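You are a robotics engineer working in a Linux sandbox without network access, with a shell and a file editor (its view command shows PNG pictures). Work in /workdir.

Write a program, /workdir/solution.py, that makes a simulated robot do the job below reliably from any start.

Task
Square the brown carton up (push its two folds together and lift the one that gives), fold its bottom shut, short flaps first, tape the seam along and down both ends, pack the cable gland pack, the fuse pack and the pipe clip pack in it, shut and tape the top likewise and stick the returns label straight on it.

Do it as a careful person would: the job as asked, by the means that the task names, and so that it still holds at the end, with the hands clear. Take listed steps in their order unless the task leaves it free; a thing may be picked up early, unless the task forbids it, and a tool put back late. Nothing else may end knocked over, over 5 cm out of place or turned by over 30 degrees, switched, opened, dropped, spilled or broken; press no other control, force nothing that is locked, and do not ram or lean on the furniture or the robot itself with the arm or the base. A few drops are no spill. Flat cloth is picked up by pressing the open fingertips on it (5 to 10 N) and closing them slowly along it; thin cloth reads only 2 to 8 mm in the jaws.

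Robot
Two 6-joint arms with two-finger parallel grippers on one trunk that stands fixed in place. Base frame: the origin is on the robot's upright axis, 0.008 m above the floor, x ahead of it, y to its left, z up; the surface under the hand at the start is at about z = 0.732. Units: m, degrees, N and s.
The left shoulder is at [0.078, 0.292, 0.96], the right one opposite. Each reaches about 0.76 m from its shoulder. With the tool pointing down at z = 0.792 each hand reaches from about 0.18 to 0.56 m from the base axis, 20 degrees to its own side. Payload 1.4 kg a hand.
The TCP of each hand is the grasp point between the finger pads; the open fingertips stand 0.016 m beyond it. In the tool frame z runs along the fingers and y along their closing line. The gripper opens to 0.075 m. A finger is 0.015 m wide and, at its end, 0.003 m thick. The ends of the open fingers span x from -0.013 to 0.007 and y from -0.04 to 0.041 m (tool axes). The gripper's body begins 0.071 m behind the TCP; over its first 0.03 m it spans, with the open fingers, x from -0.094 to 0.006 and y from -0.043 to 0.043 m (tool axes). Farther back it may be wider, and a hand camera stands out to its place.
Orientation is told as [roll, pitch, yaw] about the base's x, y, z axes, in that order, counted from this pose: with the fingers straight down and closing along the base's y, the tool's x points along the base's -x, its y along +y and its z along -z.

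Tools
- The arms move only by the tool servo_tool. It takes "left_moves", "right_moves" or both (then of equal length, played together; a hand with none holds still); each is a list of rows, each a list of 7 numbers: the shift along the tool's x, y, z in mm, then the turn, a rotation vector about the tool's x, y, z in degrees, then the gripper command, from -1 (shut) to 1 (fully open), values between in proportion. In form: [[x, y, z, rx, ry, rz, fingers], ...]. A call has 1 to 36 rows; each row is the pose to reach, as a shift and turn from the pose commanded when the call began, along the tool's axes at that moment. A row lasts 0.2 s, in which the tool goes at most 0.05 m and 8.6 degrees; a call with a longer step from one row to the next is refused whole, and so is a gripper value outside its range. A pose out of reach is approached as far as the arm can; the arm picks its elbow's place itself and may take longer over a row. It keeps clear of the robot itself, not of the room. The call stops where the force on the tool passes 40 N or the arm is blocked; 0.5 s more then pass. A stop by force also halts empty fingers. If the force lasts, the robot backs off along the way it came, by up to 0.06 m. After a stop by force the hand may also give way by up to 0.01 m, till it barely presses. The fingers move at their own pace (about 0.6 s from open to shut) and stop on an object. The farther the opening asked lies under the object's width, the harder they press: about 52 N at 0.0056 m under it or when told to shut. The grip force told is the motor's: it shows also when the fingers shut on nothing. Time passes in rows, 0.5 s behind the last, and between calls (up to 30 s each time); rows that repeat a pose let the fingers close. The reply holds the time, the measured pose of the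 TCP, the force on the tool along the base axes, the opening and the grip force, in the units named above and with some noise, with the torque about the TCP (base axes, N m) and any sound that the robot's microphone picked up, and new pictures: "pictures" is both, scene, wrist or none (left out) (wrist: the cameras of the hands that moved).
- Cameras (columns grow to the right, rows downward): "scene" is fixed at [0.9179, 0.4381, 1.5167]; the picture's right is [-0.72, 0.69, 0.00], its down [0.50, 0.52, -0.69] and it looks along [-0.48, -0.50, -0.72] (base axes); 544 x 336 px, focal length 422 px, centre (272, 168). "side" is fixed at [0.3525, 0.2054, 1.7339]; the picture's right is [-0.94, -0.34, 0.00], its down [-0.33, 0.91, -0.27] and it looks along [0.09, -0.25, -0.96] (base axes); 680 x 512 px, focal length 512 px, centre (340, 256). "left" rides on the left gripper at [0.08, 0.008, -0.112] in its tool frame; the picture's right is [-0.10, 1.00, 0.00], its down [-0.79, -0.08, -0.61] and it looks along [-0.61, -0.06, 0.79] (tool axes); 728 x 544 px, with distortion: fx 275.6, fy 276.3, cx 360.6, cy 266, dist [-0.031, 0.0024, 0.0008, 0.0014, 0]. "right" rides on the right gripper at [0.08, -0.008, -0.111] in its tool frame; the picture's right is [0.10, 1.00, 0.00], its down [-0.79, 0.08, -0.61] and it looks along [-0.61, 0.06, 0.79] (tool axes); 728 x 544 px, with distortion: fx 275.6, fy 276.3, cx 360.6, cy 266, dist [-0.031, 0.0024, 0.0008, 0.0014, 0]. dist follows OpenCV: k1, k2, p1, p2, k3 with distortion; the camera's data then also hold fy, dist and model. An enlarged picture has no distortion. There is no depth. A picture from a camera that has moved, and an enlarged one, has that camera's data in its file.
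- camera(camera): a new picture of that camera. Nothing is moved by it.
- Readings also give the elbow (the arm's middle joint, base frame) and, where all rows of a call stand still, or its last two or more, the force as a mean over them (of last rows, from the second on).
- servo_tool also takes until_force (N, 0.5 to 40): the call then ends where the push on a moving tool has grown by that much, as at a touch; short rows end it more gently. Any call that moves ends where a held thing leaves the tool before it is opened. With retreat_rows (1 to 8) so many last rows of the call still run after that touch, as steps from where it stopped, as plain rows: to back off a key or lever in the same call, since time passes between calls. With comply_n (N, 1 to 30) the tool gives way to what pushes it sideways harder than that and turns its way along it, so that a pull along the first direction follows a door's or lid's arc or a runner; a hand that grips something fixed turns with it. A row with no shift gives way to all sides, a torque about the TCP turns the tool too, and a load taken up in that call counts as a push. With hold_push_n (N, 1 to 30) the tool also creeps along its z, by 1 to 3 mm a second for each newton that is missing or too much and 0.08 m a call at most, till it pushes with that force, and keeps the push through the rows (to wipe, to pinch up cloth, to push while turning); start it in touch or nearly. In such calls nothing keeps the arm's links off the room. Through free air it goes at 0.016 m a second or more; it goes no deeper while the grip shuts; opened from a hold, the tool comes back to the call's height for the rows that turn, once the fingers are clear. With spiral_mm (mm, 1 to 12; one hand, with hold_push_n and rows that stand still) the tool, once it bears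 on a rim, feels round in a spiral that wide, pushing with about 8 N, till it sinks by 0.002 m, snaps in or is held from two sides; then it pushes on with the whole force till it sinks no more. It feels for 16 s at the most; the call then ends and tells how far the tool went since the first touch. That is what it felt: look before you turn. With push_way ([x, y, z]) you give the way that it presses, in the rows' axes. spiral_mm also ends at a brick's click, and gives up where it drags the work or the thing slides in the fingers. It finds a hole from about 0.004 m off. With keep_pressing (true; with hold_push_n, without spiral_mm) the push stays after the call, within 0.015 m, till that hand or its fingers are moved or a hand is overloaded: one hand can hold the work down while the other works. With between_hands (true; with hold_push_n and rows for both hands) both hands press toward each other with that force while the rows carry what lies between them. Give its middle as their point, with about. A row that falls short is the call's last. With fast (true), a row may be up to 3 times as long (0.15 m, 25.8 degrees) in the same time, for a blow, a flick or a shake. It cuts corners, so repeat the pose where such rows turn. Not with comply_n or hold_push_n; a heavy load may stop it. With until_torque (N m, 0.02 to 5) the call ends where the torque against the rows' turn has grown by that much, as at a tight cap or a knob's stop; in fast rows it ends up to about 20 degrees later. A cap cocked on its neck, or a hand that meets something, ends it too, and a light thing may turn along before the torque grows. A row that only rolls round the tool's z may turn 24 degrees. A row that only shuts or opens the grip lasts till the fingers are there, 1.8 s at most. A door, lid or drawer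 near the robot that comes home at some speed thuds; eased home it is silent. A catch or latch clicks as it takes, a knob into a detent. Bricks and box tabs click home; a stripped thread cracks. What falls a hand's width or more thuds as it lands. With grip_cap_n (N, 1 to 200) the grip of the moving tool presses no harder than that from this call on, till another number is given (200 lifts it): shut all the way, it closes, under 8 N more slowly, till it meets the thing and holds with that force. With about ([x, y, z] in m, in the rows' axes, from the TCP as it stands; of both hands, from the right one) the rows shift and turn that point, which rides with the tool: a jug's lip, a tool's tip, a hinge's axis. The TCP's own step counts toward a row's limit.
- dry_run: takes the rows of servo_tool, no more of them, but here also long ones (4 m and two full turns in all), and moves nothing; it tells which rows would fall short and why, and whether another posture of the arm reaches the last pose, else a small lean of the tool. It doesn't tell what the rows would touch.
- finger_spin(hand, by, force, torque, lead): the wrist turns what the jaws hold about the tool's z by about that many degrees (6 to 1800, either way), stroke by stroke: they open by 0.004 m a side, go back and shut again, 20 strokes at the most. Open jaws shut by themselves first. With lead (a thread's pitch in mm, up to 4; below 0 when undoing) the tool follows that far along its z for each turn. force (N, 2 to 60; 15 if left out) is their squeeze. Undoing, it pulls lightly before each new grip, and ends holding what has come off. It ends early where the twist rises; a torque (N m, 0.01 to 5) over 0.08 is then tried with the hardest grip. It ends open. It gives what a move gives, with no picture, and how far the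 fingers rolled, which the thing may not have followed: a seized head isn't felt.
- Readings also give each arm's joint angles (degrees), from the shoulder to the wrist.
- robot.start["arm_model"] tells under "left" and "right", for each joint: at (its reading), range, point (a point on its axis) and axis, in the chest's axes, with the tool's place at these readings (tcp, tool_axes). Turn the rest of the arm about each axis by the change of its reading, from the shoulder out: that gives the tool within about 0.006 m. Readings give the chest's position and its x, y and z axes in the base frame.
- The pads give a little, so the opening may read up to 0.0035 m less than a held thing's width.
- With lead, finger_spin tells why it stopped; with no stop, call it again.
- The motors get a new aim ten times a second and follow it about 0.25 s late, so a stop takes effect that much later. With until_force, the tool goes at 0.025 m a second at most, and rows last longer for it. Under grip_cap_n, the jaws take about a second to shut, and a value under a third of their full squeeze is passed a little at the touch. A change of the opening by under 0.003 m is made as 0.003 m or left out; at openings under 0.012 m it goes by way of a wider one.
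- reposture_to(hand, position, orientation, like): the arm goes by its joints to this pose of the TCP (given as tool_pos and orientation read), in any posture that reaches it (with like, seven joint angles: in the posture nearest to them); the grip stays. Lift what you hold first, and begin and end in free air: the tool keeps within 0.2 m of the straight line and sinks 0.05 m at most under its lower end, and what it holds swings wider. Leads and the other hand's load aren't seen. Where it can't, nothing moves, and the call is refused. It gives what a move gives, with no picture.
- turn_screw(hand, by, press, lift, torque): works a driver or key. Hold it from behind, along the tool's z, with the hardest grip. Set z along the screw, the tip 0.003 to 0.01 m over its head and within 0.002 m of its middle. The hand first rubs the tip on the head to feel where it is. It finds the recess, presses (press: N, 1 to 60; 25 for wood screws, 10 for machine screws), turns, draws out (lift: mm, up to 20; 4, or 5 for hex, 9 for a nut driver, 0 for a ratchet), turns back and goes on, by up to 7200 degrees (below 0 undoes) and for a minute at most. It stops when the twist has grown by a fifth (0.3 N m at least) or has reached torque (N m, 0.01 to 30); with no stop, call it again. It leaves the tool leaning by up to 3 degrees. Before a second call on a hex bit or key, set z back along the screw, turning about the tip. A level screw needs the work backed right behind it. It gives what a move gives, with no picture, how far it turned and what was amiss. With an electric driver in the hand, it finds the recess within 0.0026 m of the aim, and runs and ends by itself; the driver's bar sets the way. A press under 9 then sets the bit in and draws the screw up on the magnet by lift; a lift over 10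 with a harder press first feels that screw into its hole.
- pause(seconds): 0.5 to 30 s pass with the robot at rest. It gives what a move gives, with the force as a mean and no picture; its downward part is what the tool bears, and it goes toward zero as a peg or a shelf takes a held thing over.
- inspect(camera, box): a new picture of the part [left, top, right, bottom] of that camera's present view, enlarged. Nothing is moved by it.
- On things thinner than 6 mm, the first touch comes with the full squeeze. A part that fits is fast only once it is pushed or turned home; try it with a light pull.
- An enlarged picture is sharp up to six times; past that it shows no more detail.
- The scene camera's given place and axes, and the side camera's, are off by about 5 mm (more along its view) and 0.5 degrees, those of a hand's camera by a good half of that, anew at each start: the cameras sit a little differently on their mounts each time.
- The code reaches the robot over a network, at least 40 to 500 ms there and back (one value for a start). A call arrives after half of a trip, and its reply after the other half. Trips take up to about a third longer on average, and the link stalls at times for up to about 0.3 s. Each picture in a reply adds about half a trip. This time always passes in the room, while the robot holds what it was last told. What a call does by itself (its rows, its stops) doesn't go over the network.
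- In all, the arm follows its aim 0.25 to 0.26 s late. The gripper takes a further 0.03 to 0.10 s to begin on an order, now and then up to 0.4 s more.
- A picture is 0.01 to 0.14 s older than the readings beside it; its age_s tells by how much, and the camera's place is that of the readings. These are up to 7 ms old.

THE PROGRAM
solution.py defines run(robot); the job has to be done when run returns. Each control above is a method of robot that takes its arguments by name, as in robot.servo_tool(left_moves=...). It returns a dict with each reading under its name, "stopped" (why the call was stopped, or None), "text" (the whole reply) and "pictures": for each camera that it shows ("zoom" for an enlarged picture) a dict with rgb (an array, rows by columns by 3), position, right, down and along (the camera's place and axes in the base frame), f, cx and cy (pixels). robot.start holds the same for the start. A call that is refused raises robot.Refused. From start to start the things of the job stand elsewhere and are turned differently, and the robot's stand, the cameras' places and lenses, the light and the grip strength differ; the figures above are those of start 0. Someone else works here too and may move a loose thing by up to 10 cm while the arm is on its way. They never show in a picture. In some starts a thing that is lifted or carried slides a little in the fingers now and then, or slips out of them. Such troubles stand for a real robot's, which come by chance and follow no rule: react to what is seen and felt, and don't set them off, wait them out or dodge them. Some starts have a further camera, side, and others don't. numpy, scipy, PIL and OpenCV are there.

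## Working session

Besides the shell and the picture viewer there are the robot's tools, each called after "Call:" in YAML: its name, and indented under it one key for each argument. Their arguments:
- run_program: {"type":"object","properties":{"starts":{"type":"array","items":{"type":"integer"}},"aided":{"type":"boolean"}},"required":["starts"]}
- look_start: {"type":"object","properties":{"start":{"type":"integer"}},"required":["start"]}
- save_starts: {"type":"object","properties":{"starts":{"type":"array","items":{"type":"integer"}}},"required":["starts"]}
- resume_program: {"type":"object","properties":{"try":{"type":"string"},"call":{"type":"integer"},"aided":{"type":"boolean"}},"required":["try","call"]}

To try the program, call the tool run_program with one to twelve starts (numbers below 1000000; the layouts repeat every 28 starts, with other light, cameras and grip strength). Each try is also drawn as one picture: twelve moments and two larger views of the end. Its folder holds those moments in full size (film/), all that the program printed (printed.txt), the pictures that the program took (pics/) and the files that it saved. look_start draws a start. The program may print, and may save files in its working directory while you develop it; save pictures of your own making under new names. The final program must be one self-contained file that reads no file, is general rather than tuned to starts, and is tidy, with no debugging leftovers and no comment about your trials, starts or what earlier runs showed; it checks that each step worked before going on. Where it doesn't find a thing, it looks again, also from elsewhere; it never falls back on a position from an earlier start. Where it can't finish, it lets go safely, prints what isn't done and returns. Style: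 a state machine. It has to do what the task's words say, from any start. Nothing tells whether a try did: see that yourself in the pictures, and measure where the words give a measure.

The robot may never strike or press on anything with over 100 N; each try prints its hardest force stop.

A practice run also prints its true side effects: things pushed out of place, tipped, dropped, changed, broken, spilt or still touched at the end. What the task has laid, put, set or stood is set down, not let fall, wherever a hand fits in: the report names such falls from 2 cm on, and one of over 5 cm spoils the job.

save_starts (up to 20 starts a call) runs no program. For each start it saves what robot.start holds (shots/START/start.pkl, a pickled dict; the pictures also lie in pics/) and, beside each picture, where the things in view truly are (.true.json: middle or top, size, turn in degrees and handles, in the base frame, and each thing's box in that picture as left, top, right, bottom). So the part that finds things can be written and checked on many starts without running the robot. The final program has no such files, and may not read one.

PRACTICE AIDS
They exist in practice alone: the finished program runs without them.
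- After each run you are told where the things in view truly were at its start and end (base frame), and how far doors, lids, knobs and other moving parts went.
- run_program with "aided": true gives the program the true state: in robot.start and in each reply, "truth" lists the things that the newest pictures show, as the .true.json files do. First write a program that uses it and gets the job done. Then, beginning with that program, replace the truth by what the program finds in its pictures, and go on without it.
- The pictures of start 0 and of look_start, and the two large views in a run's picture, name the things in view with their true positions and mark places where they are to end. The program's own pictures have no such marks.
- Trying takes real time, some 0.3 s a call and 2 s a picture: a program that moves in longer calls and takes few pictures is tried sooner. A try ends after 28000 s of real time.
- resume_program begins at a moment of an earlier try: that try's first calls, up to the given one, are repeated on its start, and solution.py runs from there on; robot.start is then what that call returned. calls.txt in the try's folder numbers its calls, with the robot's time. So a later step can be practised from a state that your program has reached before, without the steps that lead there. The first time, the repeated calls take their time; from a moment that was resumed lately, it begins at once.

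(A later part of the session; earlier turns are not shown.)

```bash
cd /workdir && cat core.py
```

```text
import re
from collections import Counter, namedtuple
from contextlib import suppress
from copy import copy
from itertools import cycle

import cv2
import numpy as np
from scipy.optimize import least_squares
from scipy.spatial.distance import cdist
from scipy.spatial.transform import Rotation

X, Y, Z = np.eye(3)
DOWN = np.diag([-1.0, 1.0, -1.0])


class Setback(Exception):
    """A step did not come out as it should."""


# ---------------------------------------------------------------- geometry

def unit(v):
    v = np.asarray(v, float)
    return v / np.linalg.norm(v)


def cross(a, b):
    a, b = np.asarray(a, float), np.asarray(b, float)
    return a[..., [1, 2, 0]] * b[..., [2, 0, 1]] - a[..., [2, 0, 1]] * b[..., [1, 2, 0]]


def sin(deg):
    return np.sin(np.radians(deg))


def cos(deg):
    return np.cos(np.radians(deg))


def wrap(deg, period=360):
    return (deg + period / 2) % period - period / 2


def heading(v):
    return np.degrees(np.arctan2(v[1], v[0]))


def rot(axis, deg):
    x, y, z = unit(axis)
    K = np.array([[0, -z, y], [z, 0, -x], [-y, x, 0]])
    return np.eye(3) + sin(deg) * K + (1 - cos(deg)) * K @ K


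def rotvec(R):
    return Rotation.from_matrix(R).as_rotvec(degrees=True)


def rpy(roll, pitch, yaw):
    return rot(Z, yaw) @ rot(Y, pitch) @ rot(X, roll) @ DOWN


def aim(z, x=None, y=None):
    """Axes whose z is given and whose x (or y) lies as near as it can to the one given."""
    z = unit(z)
    x = unit(cross(cross(z, x) if y is None else y, z))
    return np.column_stack([x, cross(z, x), z])


def pose(p=(0, 0, 0), R=None):
    T = np.eye(4)
    T[:3, 3] = p
    if R is not None:
        T[:3, :3] = R
    return T


def inv(T):
    return pose(-T[:3, :3].T @ T[:3, 3], T[:3, :3].T)


def app(T, p):
    return np.asarray(p, float) @ T[:3, :3].T + T[:3, 3]


def shifted(T, d):
    return pose(T[:3, 3] + d, T[:3, :3])


def turned(T, point, axis, deg):
    R = rot(axis, deg)
    return pose(point - R @ point, R) @ T


def apart(A, B):
    """Distance and angle between two poses."""
    c = (np.trace(A[:3, :3].T @ B[:3, :3]) - 1) / 2
    return np.linalg.norm(A[:3, 3] - B[:3, 3]), np.degrees(np.arccos(np.clip(c, -1, 1)))


def blend(A, B, t):
    w = rotvec(A[:3, :3].T @ B[:3, :3])
    R = A[:3, :3] @ Rotation.from_rotvec(w * t, degrees=True).as_matrix()
    return pose(A[:3, 3] * (1 - t) + B[:3, 3] * t, R)


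# ---------------------------------------------------------------- the arms

JOINT_LOW = np.array([-148, -88, 2, -88, 2, -118.0])
JOINT_HIGH = np.array([173, 118, 175, 88, 178, 118.0])
STIFFNESS = np.array([80, 80, 80, 10, 10, 10.0])        # N m per radian
DEAD_BAND = np.array([0.1, 0.6, 0.5, 0.6, 0.4, 0.3])    # degrees by which friction holds a joint back
MOST_TRIM = np.array([2, 2, 2, 7, 7, 7])
UPPER_ARM, FOREARM, WRIST_LINK, ELBOW_OFFSET = 0.264, 0.2522, 0.074, np.radians(13.76)
WRIST = np.array([-0.0441, 0, -0.1664])                 # in tool axes
TIP = np.array([0, 0, 0.016])
OPEN = 0.075


def dot(a, b):
    return (a * b).sum(-1)


def ik(sign, T):
    """Joint angles of the left (+1) or right (-1) arm for tool poses, and the reach left over."""
    x, z = T[..., :3, 0], T[..., :3, 2]
    W = T[..., :3, 3] + T[..., :3, :3] @ WRIST - [0.06, 0.3 * sign, 0.96]
    az = np.arctan2(W[..., 1], W[..., 0])
    out = np.multiply.outer(np.cos(az), X) + np.multiply.outer(np.sin(az), Y)
    phi = np.arctan2(dot(z, out), z[..., 2]) % (2 * np.pi)
    r = dot(W, out) - 0.02 - WRIST_LINK * np.sin(phi)
    h = W[..., 2] - WRIST_LINK * np.cos(phi)
    span = np.hypot(r, h)
    bend = np.arccos(np.clip((span ** 2 - UPPER_ARM ** 2 - FOREARM ** 2) / (2 * UPPER_ARM * FOREARM), -1, 1))
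    q2 = np.arctan2(r, h) - np.arctan2(FOREARM * np.sin(bend), UPPER_ARM + FOREARM * np.cos(bend))
    q3 = bend + ELBOW_OFFSET
    q5 = np.pi / 2 + sign * np.arcsin(np.clip(cross(out, z)[..., 2], -1, 1))
    a5 = -np.cos(phi)[..., None] * out + np.multiply.outer(np.sin(phi), Z)
    q6 = sign * np.arctan2(dot(cross(a5, x), z), -dot(a5, x))
    return np.degrees(np.stack([-sign * az, q2, q3, phi - q2 - q3, q5, q6], -1)), UPPER_ARM + FOREARM - span


def fk(sign, q):
    """Tool poses for joint angles, with a point on and the direction of each joint's axis."""
    q = np.moveaxis(np.radians(q), -1, 0)[..., None]
    out = np.cos(q[0]) * X - sign * np.sin(q[0]) * Y
    side = cross(Z, out)

    def lean(a):
        return np.sin(a) * out + np.cos(a) * Z

    base = np.array([0.06, 0.3 * sign, 0.96]) + 0 * out
    shoulder = base + 0.02 * out
    elbow = shoulder + UPPER_ARM * lean(q[1])
    cuff = elbow + FOREARM * lean(q[1] + q[2] - ELBOW_OFFSET)
    phi = q[1] + q[2] + q[3]
    wrist = cuff + WRIST_LINK * lean(phi)
    a5 = lean(phi - np.pi / 2)
    z = np.sin(q[4]) * lean(phi) - sign * np.cos(q[4]) * side
    x = sign * np.sin(q[5]) * cross(z, a5) - np.cos(q[5]) * a5
    T = np.zeros(x.shape[:-1] + (4, 4))
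    T[..., :3, :] = np.stack([x, cross(z, x), z, wrist - WRIST[0] * x - WRIST[2] * z], -1)
    T[..., 3, 3] = 1
    return (T, np.stack([base, shoulder, elbow, cuff, wrist, wrist], -2),
            np.stack([0 * out - sign * Z, side, side, side, sign * a5, -sign * z], -2))


# Balls (x, y, z, radius; millimetres, tool axes) that enclose one finger and the rest of the hand.
FINGER_BALLS = np.array([(1, 1, 12, 5), (-3, 2, 0, 8), (-3, 4, -16, 9), (-18, 4, -18, 9), (-6, 10, -34, 12),
                         (-30, 10, -36, 12), (-8, 13, -55, 14), (-33, 13, -55, 14), (-58, 13, -55, 14),
                         (-83, 13, -60, 14)]) / 1000
HAND_BALLS = np.array([(x, y, -75, 18) for x in (-9, -44, -79) for y in (-30, 0, 30)]
                      + [(-44, 0, z, 34) for z in (-105, -135, -165, -190)]
                      + [(x, 0, -122, 10) for x in (0, 20, 40, 60)] + [(87, 0, -122, 17), (-83, 0, -100, 20)]) / 1000


class Block:
    """An oriented box that the arms keep clear of."""

    def __init__(self, T, size, middle=(0, 0, 0)):
        self.T, self.half = T @ pose(middle), np.asarray(size, float) / 2

    def distance(self, points):
        d = np.abs((points - self.T[:3, 3]) @ self.T[:3, :3]) - self.half
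        return np.linalg.norm(np.maximum(d, 0), axis=-1) + np.minimum(d.max(-1), 0)


class Balls:
    """Balls (x, y, z, radius) that an arm keeps clear of."""

    def __init__(self, balls):
        self.balls = balls

    def distance(self, points):
        parts = np.array_split(points.reshape(-1, 3), 1 + points.size // 15000)
        return np.concatenate([(cdist(part, self.balls[:, :3]) - self.balls[:, 3]).min(1) for part in parts]).reshape(points.shape[:-1])


TRUNK = [Block(pose((0.0, 0, 0.78)), (0.31, 0.86, 0.16)), Block(pose((-0.03, 0, 1.3)), (0.08, 0.08, 1.0)),
         Block(pose((0.06, 0.3, 0.9)), (0.13, 0.13, 0.2)), Block(pose((0.06, -0.3, 0.9)), (0.13, 0.13, 0.2))]


class Way:
    """A waypoint: where the tool is to be, the force it is to exert there and its opening."""

    def __init__(self, T, force=(0, 0, 0), gap=None):
        self.T, self.force, self.gap = T, np.asarray(force, float), gap


class Arm:
    """One soft arm. Its joints and its foot lie a little off what is told of them, and commands lead
    the wanted pose by what load and friction take away."""

    def __init__(self, name, reply):
        self.name, self.sign = name, 1 if name == 'left' else -1
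        self.offset, self.shift = np.zeros(6), np.zeros(3)
        self.read(reply)
        self.order = self.gap
        self.carry()
        self.halted()

    def read(self, reply):
        self.told = pose(reply[self.name + '_tool_pos'], rpy(*reply[self.name + '_orientation']))
        self.T = self.truly(self.told)
        self.q = ik(self.sign, self.T)[0]
        self.gap = reply[self.name + '_finger_gap']

    def truly(self, told):
        return shifted(fk(self.sign, ik(self.sign, told)[0] + self.offset)[0], self.shift)

    def as_told(self, T):
        return fk(self.sign, ik(self.sign, shifted(T, -self.shift))[0] - self.offset)[0]

    def calibrate(self, offset, shift):
        goal, self.offset, self.shift = self.as_told(self.goal), offset, shift
        self.T, self.goal = self.truly(self.told), self.truly(goal)
        self.q = ik(self.sign, self.T)[0]

    def leeway(self, T):
        """How far poses are inside the arm's limits, in degrees or millimetres of reach."""
        q, slack = ik(self.sign, T)
        return np.minimum(np.minimum(q - self.offset - JOINT_LOW, JOINT_HIGH + self.offset - q).min(-1), slack * 1000)

    def halted(self):
        self.command, self.goal = self.told, self.T
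        self.force, self.lead, self.trim = np.zeros(3), np.zeros(6), np.zeros(6)

    def carry(self, weight=0.0, middle=TIP, contact=TIP, balls=()):
        """Tells the arm what it holds: its weight, middle, working point and shape, in tool axes."""
        self.weight, self.middle, self.contact, self.load = weight, middle, contact, np.reshape(balls, (-1, 4))

    def balls(self, q, gap=None):
        """The balls that enclose the arm and its load at these joint angles."""
        finger = FINGER_BALLS + [0, (self.gap if gap is None else gap) / 2, 0, 0]
        local = np.vstack([finger, finger * [1, -1, 1, 1], HAND_BALLS, self.load])
        T, joints, axes = fk(self.sign, q)
        hand = np.swapaxes(T[..., :3, :3] @ local[:, :3].T, -1, -2) + T[..., None, :3, 3]
        elbow, cuff, wrist = joints[..., 2, :], joints[..., 3, :], joints[..., 4, :]
        crook = elbow + 0.24 * cross(cuff - elbow, axes[..., 2, :])
        links = [wrist + d * self.sign * axes[..., 4, :] for d in (0.035, 0.065)]
        links += [cuff + t * (crook - cuff) for t in np.linspace(0, 1, 6)] + [elbow]
        middles = np.concatenate([hand, np.stack(links, -2)], -2)
        radii = np.concatenate([local[:, 3], [0.046, 0.046, 0.046, 0.048, 0.052, 0.06, 0.068, 0.068, 0.06]])
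        return np.concatenate([middles, np.broadcast_to(radii[:, None], middles.shape[:-1] + (1,))], -1)

    def clearance(self, q, obstacles, gap=None):
        balls = self.balls(q, gap)
        return np.min([(o.distance(balls[..., :3]) - balls[..., 3]).min(-1) for o in obstacles], 0)

    def route(self, T, obstacles, other, gap, margin=0.025):
        """Poses that lead the arm to T past the obstacles and the other arm when joined in joint space, or None.
        The robot itself judges its arms as they are commanded."""
        obstacles, judged = obstacles + [Balls(other.balls(other.q))], TRUNK + [Balls(other.balls(ik(other.sign, other.command)[0]))]

        def clearance(q):
            return np.minimum(self.clearance(q, obstacles, gap), self.clearance(q - self.offset, judged, gap))

        ends = np.array([ik(self.sign, self.goal)[0], ik(self.sign, T)[0]])
        room = np.minimum(clearance(ends) - 0.003, margin)

        def free(a, b):
            q = np.linspace(a, b, int(np.abs(b - a).max() / 2.5) + 2)
            need = np.minimum((room + 0.0006 * np.abs(q[:, None] - ends).max(-1)).min(1), margin)
            return (clearance(q) >= need).all()

        if free(*ends):
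            return [T]
        rng = np.random.default_rng(0)
        trees, weight = ([[ends[0]]], [[ends[1]]]), np.array([1, 1, 0.8, 0.5, 0.4, 0.2])
        for i in range(1500):
            spread = (8 + i / 15) / np.sqrt(weight)
            q = np.clip(rng.normal(ends[0] + rng.random() * (ends[1] - ends[0]), spread), JOINT_LOW + 8, JOINT_HIGH - 8)
            if q[2] < 25 or np.abs(ik(self.sign, fk(self.sign, q)[0])[0] - q).max() > 1 or not free(q, q):
                continue
            joined = []
            for tree in trees:
                near = sorted(tree, key=lambda path: np.linalg.norm((path[-1] - q) * weight))[:3]
                path = next((path for path in near if free(path[-1], q)), None)
                if path is not None:
                    tree.append(path + [q])
                    joined.append(path)
            if len(joined) == 2:
                path, at, poses = joined[0] + [q] + joined[1][::-1], 0, []
                while at < len(path) - 1:
                    at = next(k for k in range(len(path) - 1, at, -1) if k == at + 1 or free(path[at], path[k]))
                    poses.append(fk(self.sign, path[at])[0])
                return poses
        return None

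    def levers(self, q, point):
        """Motion of a point of the tool per radian of each joint."""
        T, points, axes = fk(self.sign, q)
        return cross(axes, (T[..., :3, :] @ [*point, 1])[..., None, :] - points)

    def pressing(self, poses, force):
        """Where the tool is commanded to when its fingertips exert a force in these poses."""
        q = ik(self.sign, poses)[0]
        return fk(self.sign, q + np.degrees(self.levers(q, TIP) @ force / STIFFNESS))[0]

    def step(self, T, force):
        """Moves the goal on to T and returns the command that brings the tool there."""
        q = ik(self.sign, T)[0]
        change = q - ik(self.sign, self.goal)[0]
        self.lead = np.clip(self.lead + change / 0.4, -1, 1)
        self.trim = self.trim * np.exp(-np.abs(change).max() / 25)
        self.goal, self.force = T, force
        torque = self.levers(q, self.contact) @ force + self.levers(q, self.middle) @ (self.weight * Z)
        return self.as_told(fk(self.sign, q + np.degrees(torque / STIFFNESS) + self.lead * DEAD_BAND + self.trim)[0])

    def error(self):
        """Where the contact point is, less where it is meant to be."""
        return app(self.T, self.contact) - app(self.goal, self.contact)

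    def correct(self, blocked=()):
        """Works the remaining error into the next command, except along blocked directions."""
        goal = shifted(self.goal, sum((d * (d @ self.error()) for d in blocked), np.zeros(3)))
        miss = ik(self.sign, goal)[0] - self.q
        off = np.abs(miss) > 0.12
        self.trim = np.clip(self.trim + 0.8 * miss * off, -MOST_TRIM, MOST_TRIM)
        self.lead = np.where(off & (miss * self.lead < 0), 0.5 * np.sign(miss), self.lead)

    def resistance(self, direction):
        """The force that the contact point meets along a direction, reckoned from how far it lags."""
        levers = self.levers(self.q, self.contact)
        give = levers.T / STIFFNESS @ levers @ direction
        return self.force @ direction - give @ self.error() / (give @ give)

    def push(self):
        """The force that the contact point exerts, reckoned from how far the joints are bent."""
        torque = STIFFNESS * np.radians(ik(self.sign, self.command)[0] - ik(self.sign, self.told)[0])
        torque -= self.levers(self.q, self.middle) @ (self.weight * Z)
        trust = 1 / (STIFFNESS * (DEAD_BAND + 0.1))
        return np.linalg.lstsq(self.levers(self.q, self.contact) * trust[:, None], torque * trust, rcond=None)[0]


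class Body:
    """Both arms."""

    def __init__(self, robot):
        self.robot, self.heard, self.trail = robot, '', []
        self.left, self.right = self.arms = Arm('left', robot.start), Arm('right', robot.start)

    def take(self, reply):
        for arm in self.arms:
            arm.read(reply)
        self.heard += ' '.join(re.findall('heard: (.*)', reply['text']))
        return reply

    def move(self, left=None, right=None, speed=0.2, rest=0, by_joints=False, **options):
        """Leads the arms through waypoints together."""
        ways = {}
        for arm, way in ((self.left, left), (self.right, right)):
            if way is not None:
                ways[arm] = [w if isinstance(w, Way) else Way(w) for w in (way if isinstance(way, list) else [way])]
        rows = []
        for i in range(max(map(len, ways.values()))):
            legs = {arm: (Way(arm.goal, arm.force, arm.order), way[min(i, len(way) - 1)]) for arm, way in ways.items()}
            count = max(self.rows_for(arm, a.T, b.T, speed, by_joints) for arm, (a, b) in legs.items())
            self.trail.append({arm: None if by_joints else Way(arm.goal, gap=arm.order) for arm in ways})
            for t in np.arange(1, count + 1) / count:
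                rows.append({})
                for arm, (a, b) in legs.items():
                    if by_joints:
                        T = fk(arm.sign, (1 - t) * ik(arm.sign, a.T)[0] + t * ik(arm.sign, b.T)[0])[0]
                    else:
                        T = blend(a.T, b.T, t)
                    arm.order = a.gap if b.gap is None else b.gap if by_joints else (1 - t) * a.gap + t * b.gap
                    rows[-1][arm] = arm.step(T, (1 - t) * a.force + t * b.force), arm.order
        self.play(rows + rows[-1:] * rest, options)

    @staticmethod
    def rows_for(arm, A, B, speed, by_joints):
        length, angle = apart(A, B)
        if by_joints:
            angle = max(angle, np.abs(ik(arm.sign, A)[0] - ik(arm.sign, B)[0]).max())
        return max(1, int(np.ceil(max(length / (0.2 * speed), angle / min(8.3, 3 + 25 * speed)))))

    def play(self, rows, options):
        """Sends rows of commands. A stop makes both arms slack, so one that only holds still is told its command
        again. Something that slides out of a hand which carries nothing is no reason to stop."""
        moving, through, self.heard = list(rows[0]), True, ''
        while rows:
            batch, last = [], {arm: arm.command for arm in rows[0]}
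            for row in rows:
                parts = max(self.rows_for(arm, last[arm], T, 0.24, False) for arm, (T, _) in row.items())
                batch += [{arm: (blend(last[arm], T, (k + 1) / parts), gap) for arm, (T, gap) in row.items()}
                          for k in range(parts)]
                last = {arm: T for arm, (T, _) in row.items()}
            moves = {}
            for arm in last:
                steps = [(inv(arm.command) @ row[arm][0], row[arm][1]) for row in batch[:36]]
                moves[arm.name + '_moves'] = [
                    [*(1000 * D[:3, 3]).tolist(), *rotvec(D[:3, :3]).tolist(), min(1.0, float(2 * gap / OPEN - 1))]
                    for D, gap in steps]
                arm.command = batch[:36][-1][arm][0]
            reply = self.take(self.robot.servo_tool(**moves, **options))
            stop, rows = reply['stopped'], batch[36:]
            if stop:
                still = {arm: (arm.command, arm.order) for arm in self.arms if arm not in moving and through}
                for arm in self.arms:
                    arm.command = arm.told
                if 'left the tool' in stop and not any(arm.weight and arm.name + ' hand' in stop for arm in self.arms):
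                    rows = [{**still, **row} for row in batch[int(re.search(r'\d+|$', stop).group() or 36):] or batch[-1:]]
                else:
                    rows, through = [still] * bool(still), False
            elif 'would meet' in reply['text']:
                self.relax(moving)
                rows, through = [], False
        if not through:
            for arm in moving:
                arm.halted()
            raise Setback('an arm has met something')

    def clear(self, *arms):
        """Notes that these arms are in free air."""
        self.trail.append(dict.fromkeys(arms))

    def go(self, arm, way, **options):
        self.move(**{arm.name: way}, **options)

    def other(self, arm):
        return self.right if arm is self.left else self.left

    def travel(self, arm, T, obstacles, gap=None):
        """Takes an arm to T through free air."""
        poses = arm.route(T, obstacles, self.other(arm), max(arm.gap, gap or 0))
        if poses is None:
            raise Setback('no free way for the %s arm' % arm.name)
        self.go(arm, [Way(P, gap=gap) for P in poses], by_joints=True)

    def settle(self, *arms, within=0.002, blocked=(), tries=3):
        """Corrects the arms until their contact points are where they are meant to be. Returns whether they are."""
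        for left in range(tries, -1, -1):
            off = [arm for arm in arms if
                   np.linalg.norm(arm.error() - sum((d * (d @ arm.error()) for d in blocked), np.zeros(3))) > within]
            if not off or not left:
                return not off
            for arm in off:
                arm.correct(blocked)
            self.move(**{arm.name: Way(arm.goal, arm.force) for arm in off})

    def grip(self, arm, gap, cap=200):
        self.go(arm, Way(arm.goal, arm.force, gap), rest=7, grip_cap_n=cap)
        return arm.gap

    def wait(self, seconds):
        self.take(self.robot.pause(seconds=seconds))

    def relax(self, arms):
        """Commands arms to where they are, when it isn't known how much of a command they have taken."""
        for arm in arms:
            angles = Rotation.from_matrix(arm.told[:3, :3] @ DOWN).as_euler('xyz', degrees=True)
            with suppress(self.robot.Refused):
                self.robot.reposture_to(hand=arm.name, position=arm.told[:3, 3].tolist(), orientation=angles.tolist())
```

```bash
cd /workdir && cat plan.py && sed -n 20,200p old/v104/job2.py && diff old/v104/step2.py step2.py
```

```text
# ---------------------------------------------------------------- choosing how to hold the tool

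ATTITUDES = np.array([rot(Z, az) @ rot(Y, -lean) @ rot(Z, spin - az) @ DOWN for lean in range(0, 91, 10)
                      for az in np.linspace(0, 360, max(1, round(36 * sin(lean))), endpoint=False)
                      for spin in range(0, 360, 15)])


def at(points, R, contact=TIP):
    """Tool poses, one for each attitude and point, that bring the contact to the points."""
    points = np.reshape(points, (-1, 3))
    T = np.zeros(R.shape[:-2] + (len(points), 4, 4))
    T[..., :3, :3] = R[..., None, :, :]
    T[..., :3, 3] = points - (R @ contact)[..., None, :]
    T[..., 3, 3] = 1
    return T


class Options:
    """Sequences of poses by which an arm could do a step, rated by how well they keep from the arm's
    limits and from the obstacles, which are given for each pose. The fingers' ends may touch things."""

    def __init__(self, arm, poses, obstacles, gaps=0.0, cost=0.0, most=400, touch=True):
        poses = np.asarray(poses)
        free = arm.leeway(poses).min(1)
        cost = cost + 3 * np.exp(-free.clip(0) / 7)
        order = np.array([k for k in np.argsort(cost) if free[k] > 3], int)
        if len(order) > most:
            order = order[(np.linspace(0, 1, most) ** 2 * (len(order) - most)).astype(int) + np.arange(most)]
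        if not len(order):
            raise Setback('the %s arm cannot reach' % arm.name)
        q = ik(arm.sign, poses[order])[0]
        balls = np.stack([arm.balls(q[:, k], g) for k, g in enumerate(np.broadcast_to(gaps, q.shape[1]))], 1)
        rest = np.delete(balls, [0, 1, 10, 11], -2) if touch else balls
        wanted = np.linalg.norm(rest[0, 0, :, :3] - app(poses[order[0], 0], TIP), axis=-1)
        wanted = np.clip(0.3 * wanted, 0.005 if touch else 0.02, 0.03)
        room = np.min([(o.distance(rest[:, k, :, :3]) - rest[:, k, :, 3]) / wanted
                       for k, some in enumerate(obstacles) for o in some + TRUNK], (0, 2))
        fits = room > -0.1
        if not fits.any():
            raise Setback('the %s arm has no room' % arm.name)
        self.poses, self.balls = poses[order][fits], balls[fits]
        self.cost = (cost[order] + 3 * np.exp(-3 * room))[fits]
        self.rating = np.full(len(poses), np.inf)
        self.rating[order[fits]] = self.cost

    def beside(self, balls):
        """The costs with the other arm's balls, given for each pose, in the way."""
        room = np.min([(Balls(theirs).distance(mine[..., :3]) - mine[..., 3]).min(1)
                       for mine, theirs in zip(np.swapaxes(self.balls, 0, 1), cycle(balls))], 0)
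        return self.cost + 4 * np.exp(-room / 0.015), room

    def best(self, balls=None):
        cost, room = (self.cost, np.ones(len(self.cost))) if balls is None else self.beside(balls)
        k = cost.argmin()
        if room[k] < 0.004:
            raise Setback('the arms would be in each other\'s way')
        return Plan(self.poses[k], self.balls[k], cost[k])


Plan = namedtuple('Plan', 'poses balls cost')


def together(a, b):
    """The best plans for two arms that go through their poses side by side."""
    found = []
    for i in {0, a.beside(b.balls[b.cost.argmin()])[0].argmin()}:
        for _ in range(2):
            j = b.beside(a.balls[i])[0].argmin()
            cost = a.beside(b.balls[j])[0]
            i = cost.argmin()
        found.append((cost[i] + b.cost[j], j))
    j = min(found)[1]
    return a.best(b.balls[j]), Plan(b.poses[j], b.balls[j], b.cost[j])


def leaning(toward, within):
    """The attitudes whose fingers point within an angle of a direction, and a cost for how far they are off it."""
    along = ATTITUDES[:, :, 2] @ unit(toward)
    return ATTITUDES[along > cos(within)], 1 - along[along > cos(within)]


def gripping(toward, within):
    """Those of them in which the fingertips grip a face in that direction. Their edge on the camera's side is slippery."""
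    R, off = leaning(toward, within)
    x, _, z = (toward @ R).T
    grips = (x < 0.55 * z) & (x > -0.8 * z)
    return R[grips], off[grips]


# ---------------------------------------------------------------- the carton

LENGTH, WIDTH, FLAP, BOARD, SLOT = 0.22, 0.15, 0.075, 0.004, 0.006
OPENED, SHUT = (0, 0, 0, 0), (90, 90, 90, 90)


def cuboid(size, middle=(0, 0, 0)):
    return np.array([(x, y, z) for x in (-0.5, 0.5) for y in (-0.5, 0.5) for z in (-0.5, 0.5)]) * size + middle


def flap_frame(B, side, angle=0.0, corner=90.0):
    """The frame of an upper flap: origin on its hinge, z toward its edge, x out of its outer face. B is the
    carton's frame, with x along the seam toward the right. Sides count from there: 0 and 2 are the short ones."""
    if side % 2:
        hinge = pose((0.075 * cos(corner), 0.075 * sin(corner), 0.0505), rot(Z, 90))
    else:
        hinge = pose((0.11, 0, 0.047), rot(Z, corner - 90))
    return B @ np.diag([-1, -1, 1, 1] if side > 1 else [1] * 4) @ hinge @ pose((BOARD / 2, 0, 0), rot(Y, -angle))


def carton_pieces(B, upper=OPENED, lower=OPENED, corner=90.0):
    """The corners of the walls and flaps."""
    pieces = []
    for side in range(4):
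        span, height = (LENGTH, 0.101) if side % 2 else (WIDTH, 0.094)
        pieces.append(app(flap_frame(B, side, 0, corner), cuboid((BOARD, span, height), (0, 0, -height / 2))))
        flap = cuboid((BOARD, span - SLOT, FLAP), (0, 0, FLAP / 2))
        pieces.append(app(flap_frame(B, side, upper[side], corner), flap))
        pieces.append(app(flap_frame(B @ np.diag([1, 1, -1, 1]), side, lower[side], corner), flap))
    return pieces


def carton_blocks(B, angles=OPENED):
    """Walls and upper flaps of the standing carton. A flap whose angle is None is left out."""
    blocks = []
    for side, angle in enumerate(angles):
        span = LENGTH if side % 2 else WIDTH
        blocks.append(Block(flap_frame(B, side), (BOARD, span, 0.175), (0, 0, -0.0875)))
        if angle is not None:
            blocks.append(Block(flap_frame(B, side, angle), (BOARD, span, FLAP), (0, 0, FLAP / 2)))
    return blocks


def rim(length, width, z=0.0):
    """Points all round a rectangle."""
    t = np.linspace(-0.5, 0.5, 9)
    return np.array([p for a in t for b in (-0.5, 0.5) for p in ((a * length, b * width, z), (b * length, a * width, z))])


def spacing(poses, points, obstacles):
    """How far the points of a thing keep from the obstacles at each of its poses."""
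    placed = np.swapaxes(poses[..., :3, :3] @ points.T, -1, -2) + poses[..., None, :3, 3]
    return np.min([o.distance(placed).min(-1) for o in obstacles], 0)


def places(xs, ys, yaws, z):
    return np.array([pose((x, y, z), R) for R in [rot(Z, yaw) for yaw in yaws] for x in xs for y in ys])
            for arm in body.arms:
                if np.linalg.norm(arm.error()) > 0.03:
                    raise Setback('a short flap does not follow')
                arm.correct()
        body.wait(8)
        for angle in (90, 65):
            body.move(*ways(angle), speed=0.08)
        body.move(*(backed(arm.goal, 0.08) for arm in body.arms), speed=0.1)
        self.carton.upper = (68, 0, 68, 0)
        return self.fold_long_flaps

    def fold_long_flaps(self):
        """The far flap goes half way and keeps the short ones down while the near one is shut. Let go, they spring
        back only part of the way."""
        body, (left, right), B, around = self.body, self.body.arms, self.centre((1, 3)), self.room.around()
        fold, hold = plan_far_flap(body.arms, self.carton, around)
        self.bring({left: Way(fold.poses[0], gap=STRIDES[0].gap), right: Way(hold.poses[0], gap=0)})
        if self.moved():
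            return self.fold_long_flaps
        for stride, mine, other in list(zip(STRIDES, fold.poses, hold.poses))[1:]:
            down = -3 * Z * (stride.up < 0.01)
            body.move(Way(mine, down, stride.gap), Way(other, down), speed=0.08)
        if body.grip(left, 0, 30) > 0.007:
            body.go(right, hold.poses[0], speed=0.1)
            hold = plan_free(right, B, around, left)
            body.travel(right, hold.poses[0], self.obstacles())
            body.go(right, [hold.poses[1], Way(hold.poses[1], -7 * Z)], speed=0.06, rest=5)
            if left.gap > 0.007:
                raise Setback('the far long flap is caught')
        pinch = left.T
        body.move(Way(pinch, -5 * Z), hold.poses[0], speed=0.1)
        self.carton.upper = (90, 57, 90, max(0, self.carton.upper[3] - 5))
        left.carry(contact=app(inv(pinch) @ B, [-0.005, 0.06, 0.06]))
        force = self.shut_flap(right, 3, 0.75, lambda angle: turned(pinch, app(pinch, TIP + 0.012 * X), B[:3, 0], -20 * ramp(angle, 25, 60)))
        left.carry()
        body.move([Way(left.T, gap=0.008), Way(shifted(left.T, 0.008 * B[:3, 1] + 0.018 * Z), gap=0.05)],
                  Way(right.goal, -(force + 4) * Z), speed=0.06, rest=2)
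        body.go(left, backed(left.goal, 0.07), speed=0.1)
        self.carton.upper = (90, 32, 90, 90)
        self.shut_flap(left, 1, 0.4, lambda angle: right.goal)
        body.wait(5)
        body.move(*([shifted(arm.T, on_long_flap(B, side, 52, off) - on_long_flap(B, side, 90)) for off in (0.005, 0.04)]
                    for arm, side in ((left, 1), (right, 3))), speed=0.06)
        self.carton.upper = (88, 52, 88, 52)
        self.done.add('fold the ' + self.carton.upper_end())
        return self.take_gun

    def shut_flap(self, arm, side, share, beside):
        """A fingertip shuts a long flap with the force that this is found to take, which is returned. The other
        hand, which is on the carton, takes a share of that force and tells how the carton gives way. Under the force the
        flap trails behind what the arm reads."""
        body, carton, other, around = self.body, self.carton, self.body.other(arm), self.room.around()
        T = plan_push(arm, carton, side, around, other).poses[0]
        body.travel(arm, T, around + carton_blocks(carton.B, carton.upper), 0)
        self.glimpse()
        B, R, first = carton.B, T[:3, :3], carton.upper[side]
        force, down, before = 0, other.force, other.error()
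        body.go(arm, at(on_long_flap(B, side, first, 0.008), R)[0], speed=0.06)
        body.settle(arm, tries=1)
        angle, outward = first - 2, 0
        for _ in range(24):
            angle = min(90, angle + np.interp(angle - first, [15, 40], [7, 12]))
            H, sway = flap_frame(B, side, angle), (other.error() - before) * [1, 1, 0]
            force += np.interp(angle - first, [22, 38], [2.3, 0.7])
            push = -force * flap_frame(B, side, angle - force * np.interp(angle, [40, 80], [0.9, 0.2]))[:3, 0]
            body.move(**{arm.name: Way(at(on_long_flap(B, side, angle) + sway + outward * H[:3, 2], R)[0], push),
                         other.name: Way(beside(angle), down - share * push * [1, 1, 0])}, speed=0.06)
            force, (lag, _, slip) = arm.resistance(-H[:3, 0]), arm.error() @ H[:3, :3]
            if force > 18 or np.linalg.norm(arm.error()) > 0.025:
                break
            if angle == 90 and lag < 0.008:
                return force
            outward = np.clip(outward - 0.6 * (outward + slip), -0.008, 0.008)
            angle -= np.clip(np.degrees(lag / 0.06), 0, 6)
        raise Setback('a long flap is caught')
35,66c35,60
< def astride(carton, pitch, stride):
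<     """The jaws lie on both sides of the far long flap's end, the inner fingertip on the short flap."""
<     B, lean = carton.B, max(0, carton.upper[1] - 5)
<     H = flap_frame(B, 1, max(stride.angle, lean))
<     R = aim(cos(pitch) * B[:3, 0] - sin(pitch) * H[:3, 2], x=-H[:3, 2] - B[:3, 0])
<     inner = app(B, [-0.078, 0.075 - stride.inward - stride.up * sin(lean), 0.048 + stride.up * cos(lean)])
<     return at(inner + stride.gap / 2 * H[:3, 0], R, TIP + 0.007 * X)[0]
< 
< 
< def plan_far_flap(arms, carton, around):
<     """The left hand folds the far long flap, and both hands keep a short flap down under it."""
<     def scene(short, far=0):
<         return around + carton_blocks(B, (short, max(far, carton.upper[1]), short, carton.upper[3]))
< 
<     B, (R, off) = carton.B, leaning(-Z, 65)
<     poses = [[astride(carton, pitch, stride) for stride in STRIDES] for pitch in (14, 18, 22, 26)]
<     return together(Options(arms[0], poses, [around] * 5, [stride.gap for stride in STRIDES], 0.3 * np.arange(4)),
<                     Options(arms[1], at([app(B, [0.065, -0.02, 0.049 + up]) for up in (0.1, 0.04, 0, 0, 0)], R),
<                             [scene(70), scene(70), scene(92), scene(92, 30), scene(92, 55)], 0, 2 * off))
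< 
< 
< def on_long_flap(B, side, angle, off=0.002):
<     return app(flap_frame(B, side, angle), [off, 0.045 if side == 1 else -0.005, 0.06])
< 
< 
< def plan_push(arm, carton, side, around, other):
<     """A fingertip shuts a long flap."""
<     B, angles = carton.B, np.linspace(carton.upper[side], 90, 3)[[0, 0, 1, 2]]
<     R, off = leaning(-flap_frame(B, side, angles[2] - 10)[:3, 0], 55)
<     points = [on_long_flap(B, side, *place) for place in zip(angles, (0.03, 0.002, 0.002, 0.002))]
<     scenes = [around + carton_blocks(B, np.where(np.arange(4) == side, angle, carton.upper)) for angle in angles]
<     return Options(arm, at(points, R), scenes, 0, 2 * off).best(other.balls(other.q)[None])
---
> def astride(carton, side, pitch, most):
>     """The jaws lie on both sides of a long flap's left end, the inner fingertip on the short flap, and roll inward
>     as they close. Pinching the flap, they turn on about its hinge as far as the wrist goes, and draw off."""
>     B, lean, poses = carton.B, max(0, carton.upper[side] - 5), []
>     for angle, gap, inward, up in STRIDES:
>         H = flap_frame(B, side, max(angle, lean))
>         R = aim(cos(pitch) * B[:3, 0] - sin(pitch) * H[:3, 2], x=-H[:3, 2] - B[:3, 0])
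>         inner = app(B, [-0.078, (2 - side) * (0.075 - inward - up * sin(lean)), 0.048 + up * cos(lean)])
>         poses.append(at(inner + gap / 2 * H[:3, 0], R, TIP + 0.007 * X)[0])
>     poses.append(turned(poses[-1], inner, H[:3, 1], 60 - most))
>     return poses + [shifted(backed(poses[-1]), 0.006 * Z)]
> 
> 
> def plan_long_flap(arms, carton, side, around):
>     """The left hand folds a long flap. Unless the other one does so, a right fingertip keeps the right short flap down."""
>     def scene(short, long=0):
>         return around + carton_blocks(carton.B, carton.with_flaps({0: short, 2: short, side: max(long, carton.upper[side])}))
> 
>     ways = np.array([(pitch, most) for pitch in (18, 22, 26) for most in (62, 66, 70)])
>     fold = Options(arms[0], [astride(carton, side, *way) for way in ways], [around] * 7,
>                    [stride.gap for stride in STRIDES] + [0.014] * 2, ways @ [0.07, -0.15] + 10)
>     if carton.upper[4 - side] > 40:
>         return fold.best(), None
>     R, off = leaning(-Z, 65)
>     points = app(carton.B, [(0.065, 0.02 * (side - 2), 0.049 + up) for up in (0.1, 0.04, 0, 0, 0, 0.1, 0.1)])
>     return together(fold, Options(arms[1], at(points, R), [scene(70), scene(70), scene(92), scene(92, 30)] + [scene(92, 55)] * 3, 0, 2 * off))
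85,86c79,80
< def plan_free(arm, B, around, other):
<     """A fingertip presses the left short flap down, since its edge has caught the far flap."""
---
> def plan_free(arm, carton, side, around, other):
>     """A fingertip presses the left short flap down, since its edge has caught the long flap."""
88,89c82,92
<     return Options(arm, at([app(B, [-0.048, -0.025, z]) for z in (0.15, 0.047)], R),
<                    [around + carton_blocks(B, (88, 30, None, 0))] * 2, 0, off).best(other.balls(other.q)[None])
---
>     return Options(arm, at(app(carton.B, [(-0.048, 0.025 * (side - 2), z) for z in (0.15, 0.047)]), R),
>                    [around + carton_blocks(carton.B, carton.with_flaps({0: 88, 2: None, side: 30}))] * 2, 0, off).best(other.balls(other.q)[None])
> 
> 
> def plan_push(arm, carton, side, around, other):
>     """A fingertip comes down on a long flap that the other hand holds folded, and shuts it."""
>     B, stages = carton.B, ((60, 0.03), (60, 0.006), (66, 0.002), (78, 0.002), (90, 0.002), (52, 0.005), (52, 0.04))
>     R, off = gripping(-flap_frame(B, side, 75)[:3, 0], 50)
>     points = [app(flap_frame(B, side, angle), [out, 0, 0.058]) + 0.015 * B[:3, 0] for angle, out in stages]
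>     scenes = [around + carton_blocks(B, carton.with_flaps({side: angle})) for angle, _ in stages]
>     return Options(arm, at(points, R), scenes, 0, 2 * off).best(other.balls(other.q)[None])
```

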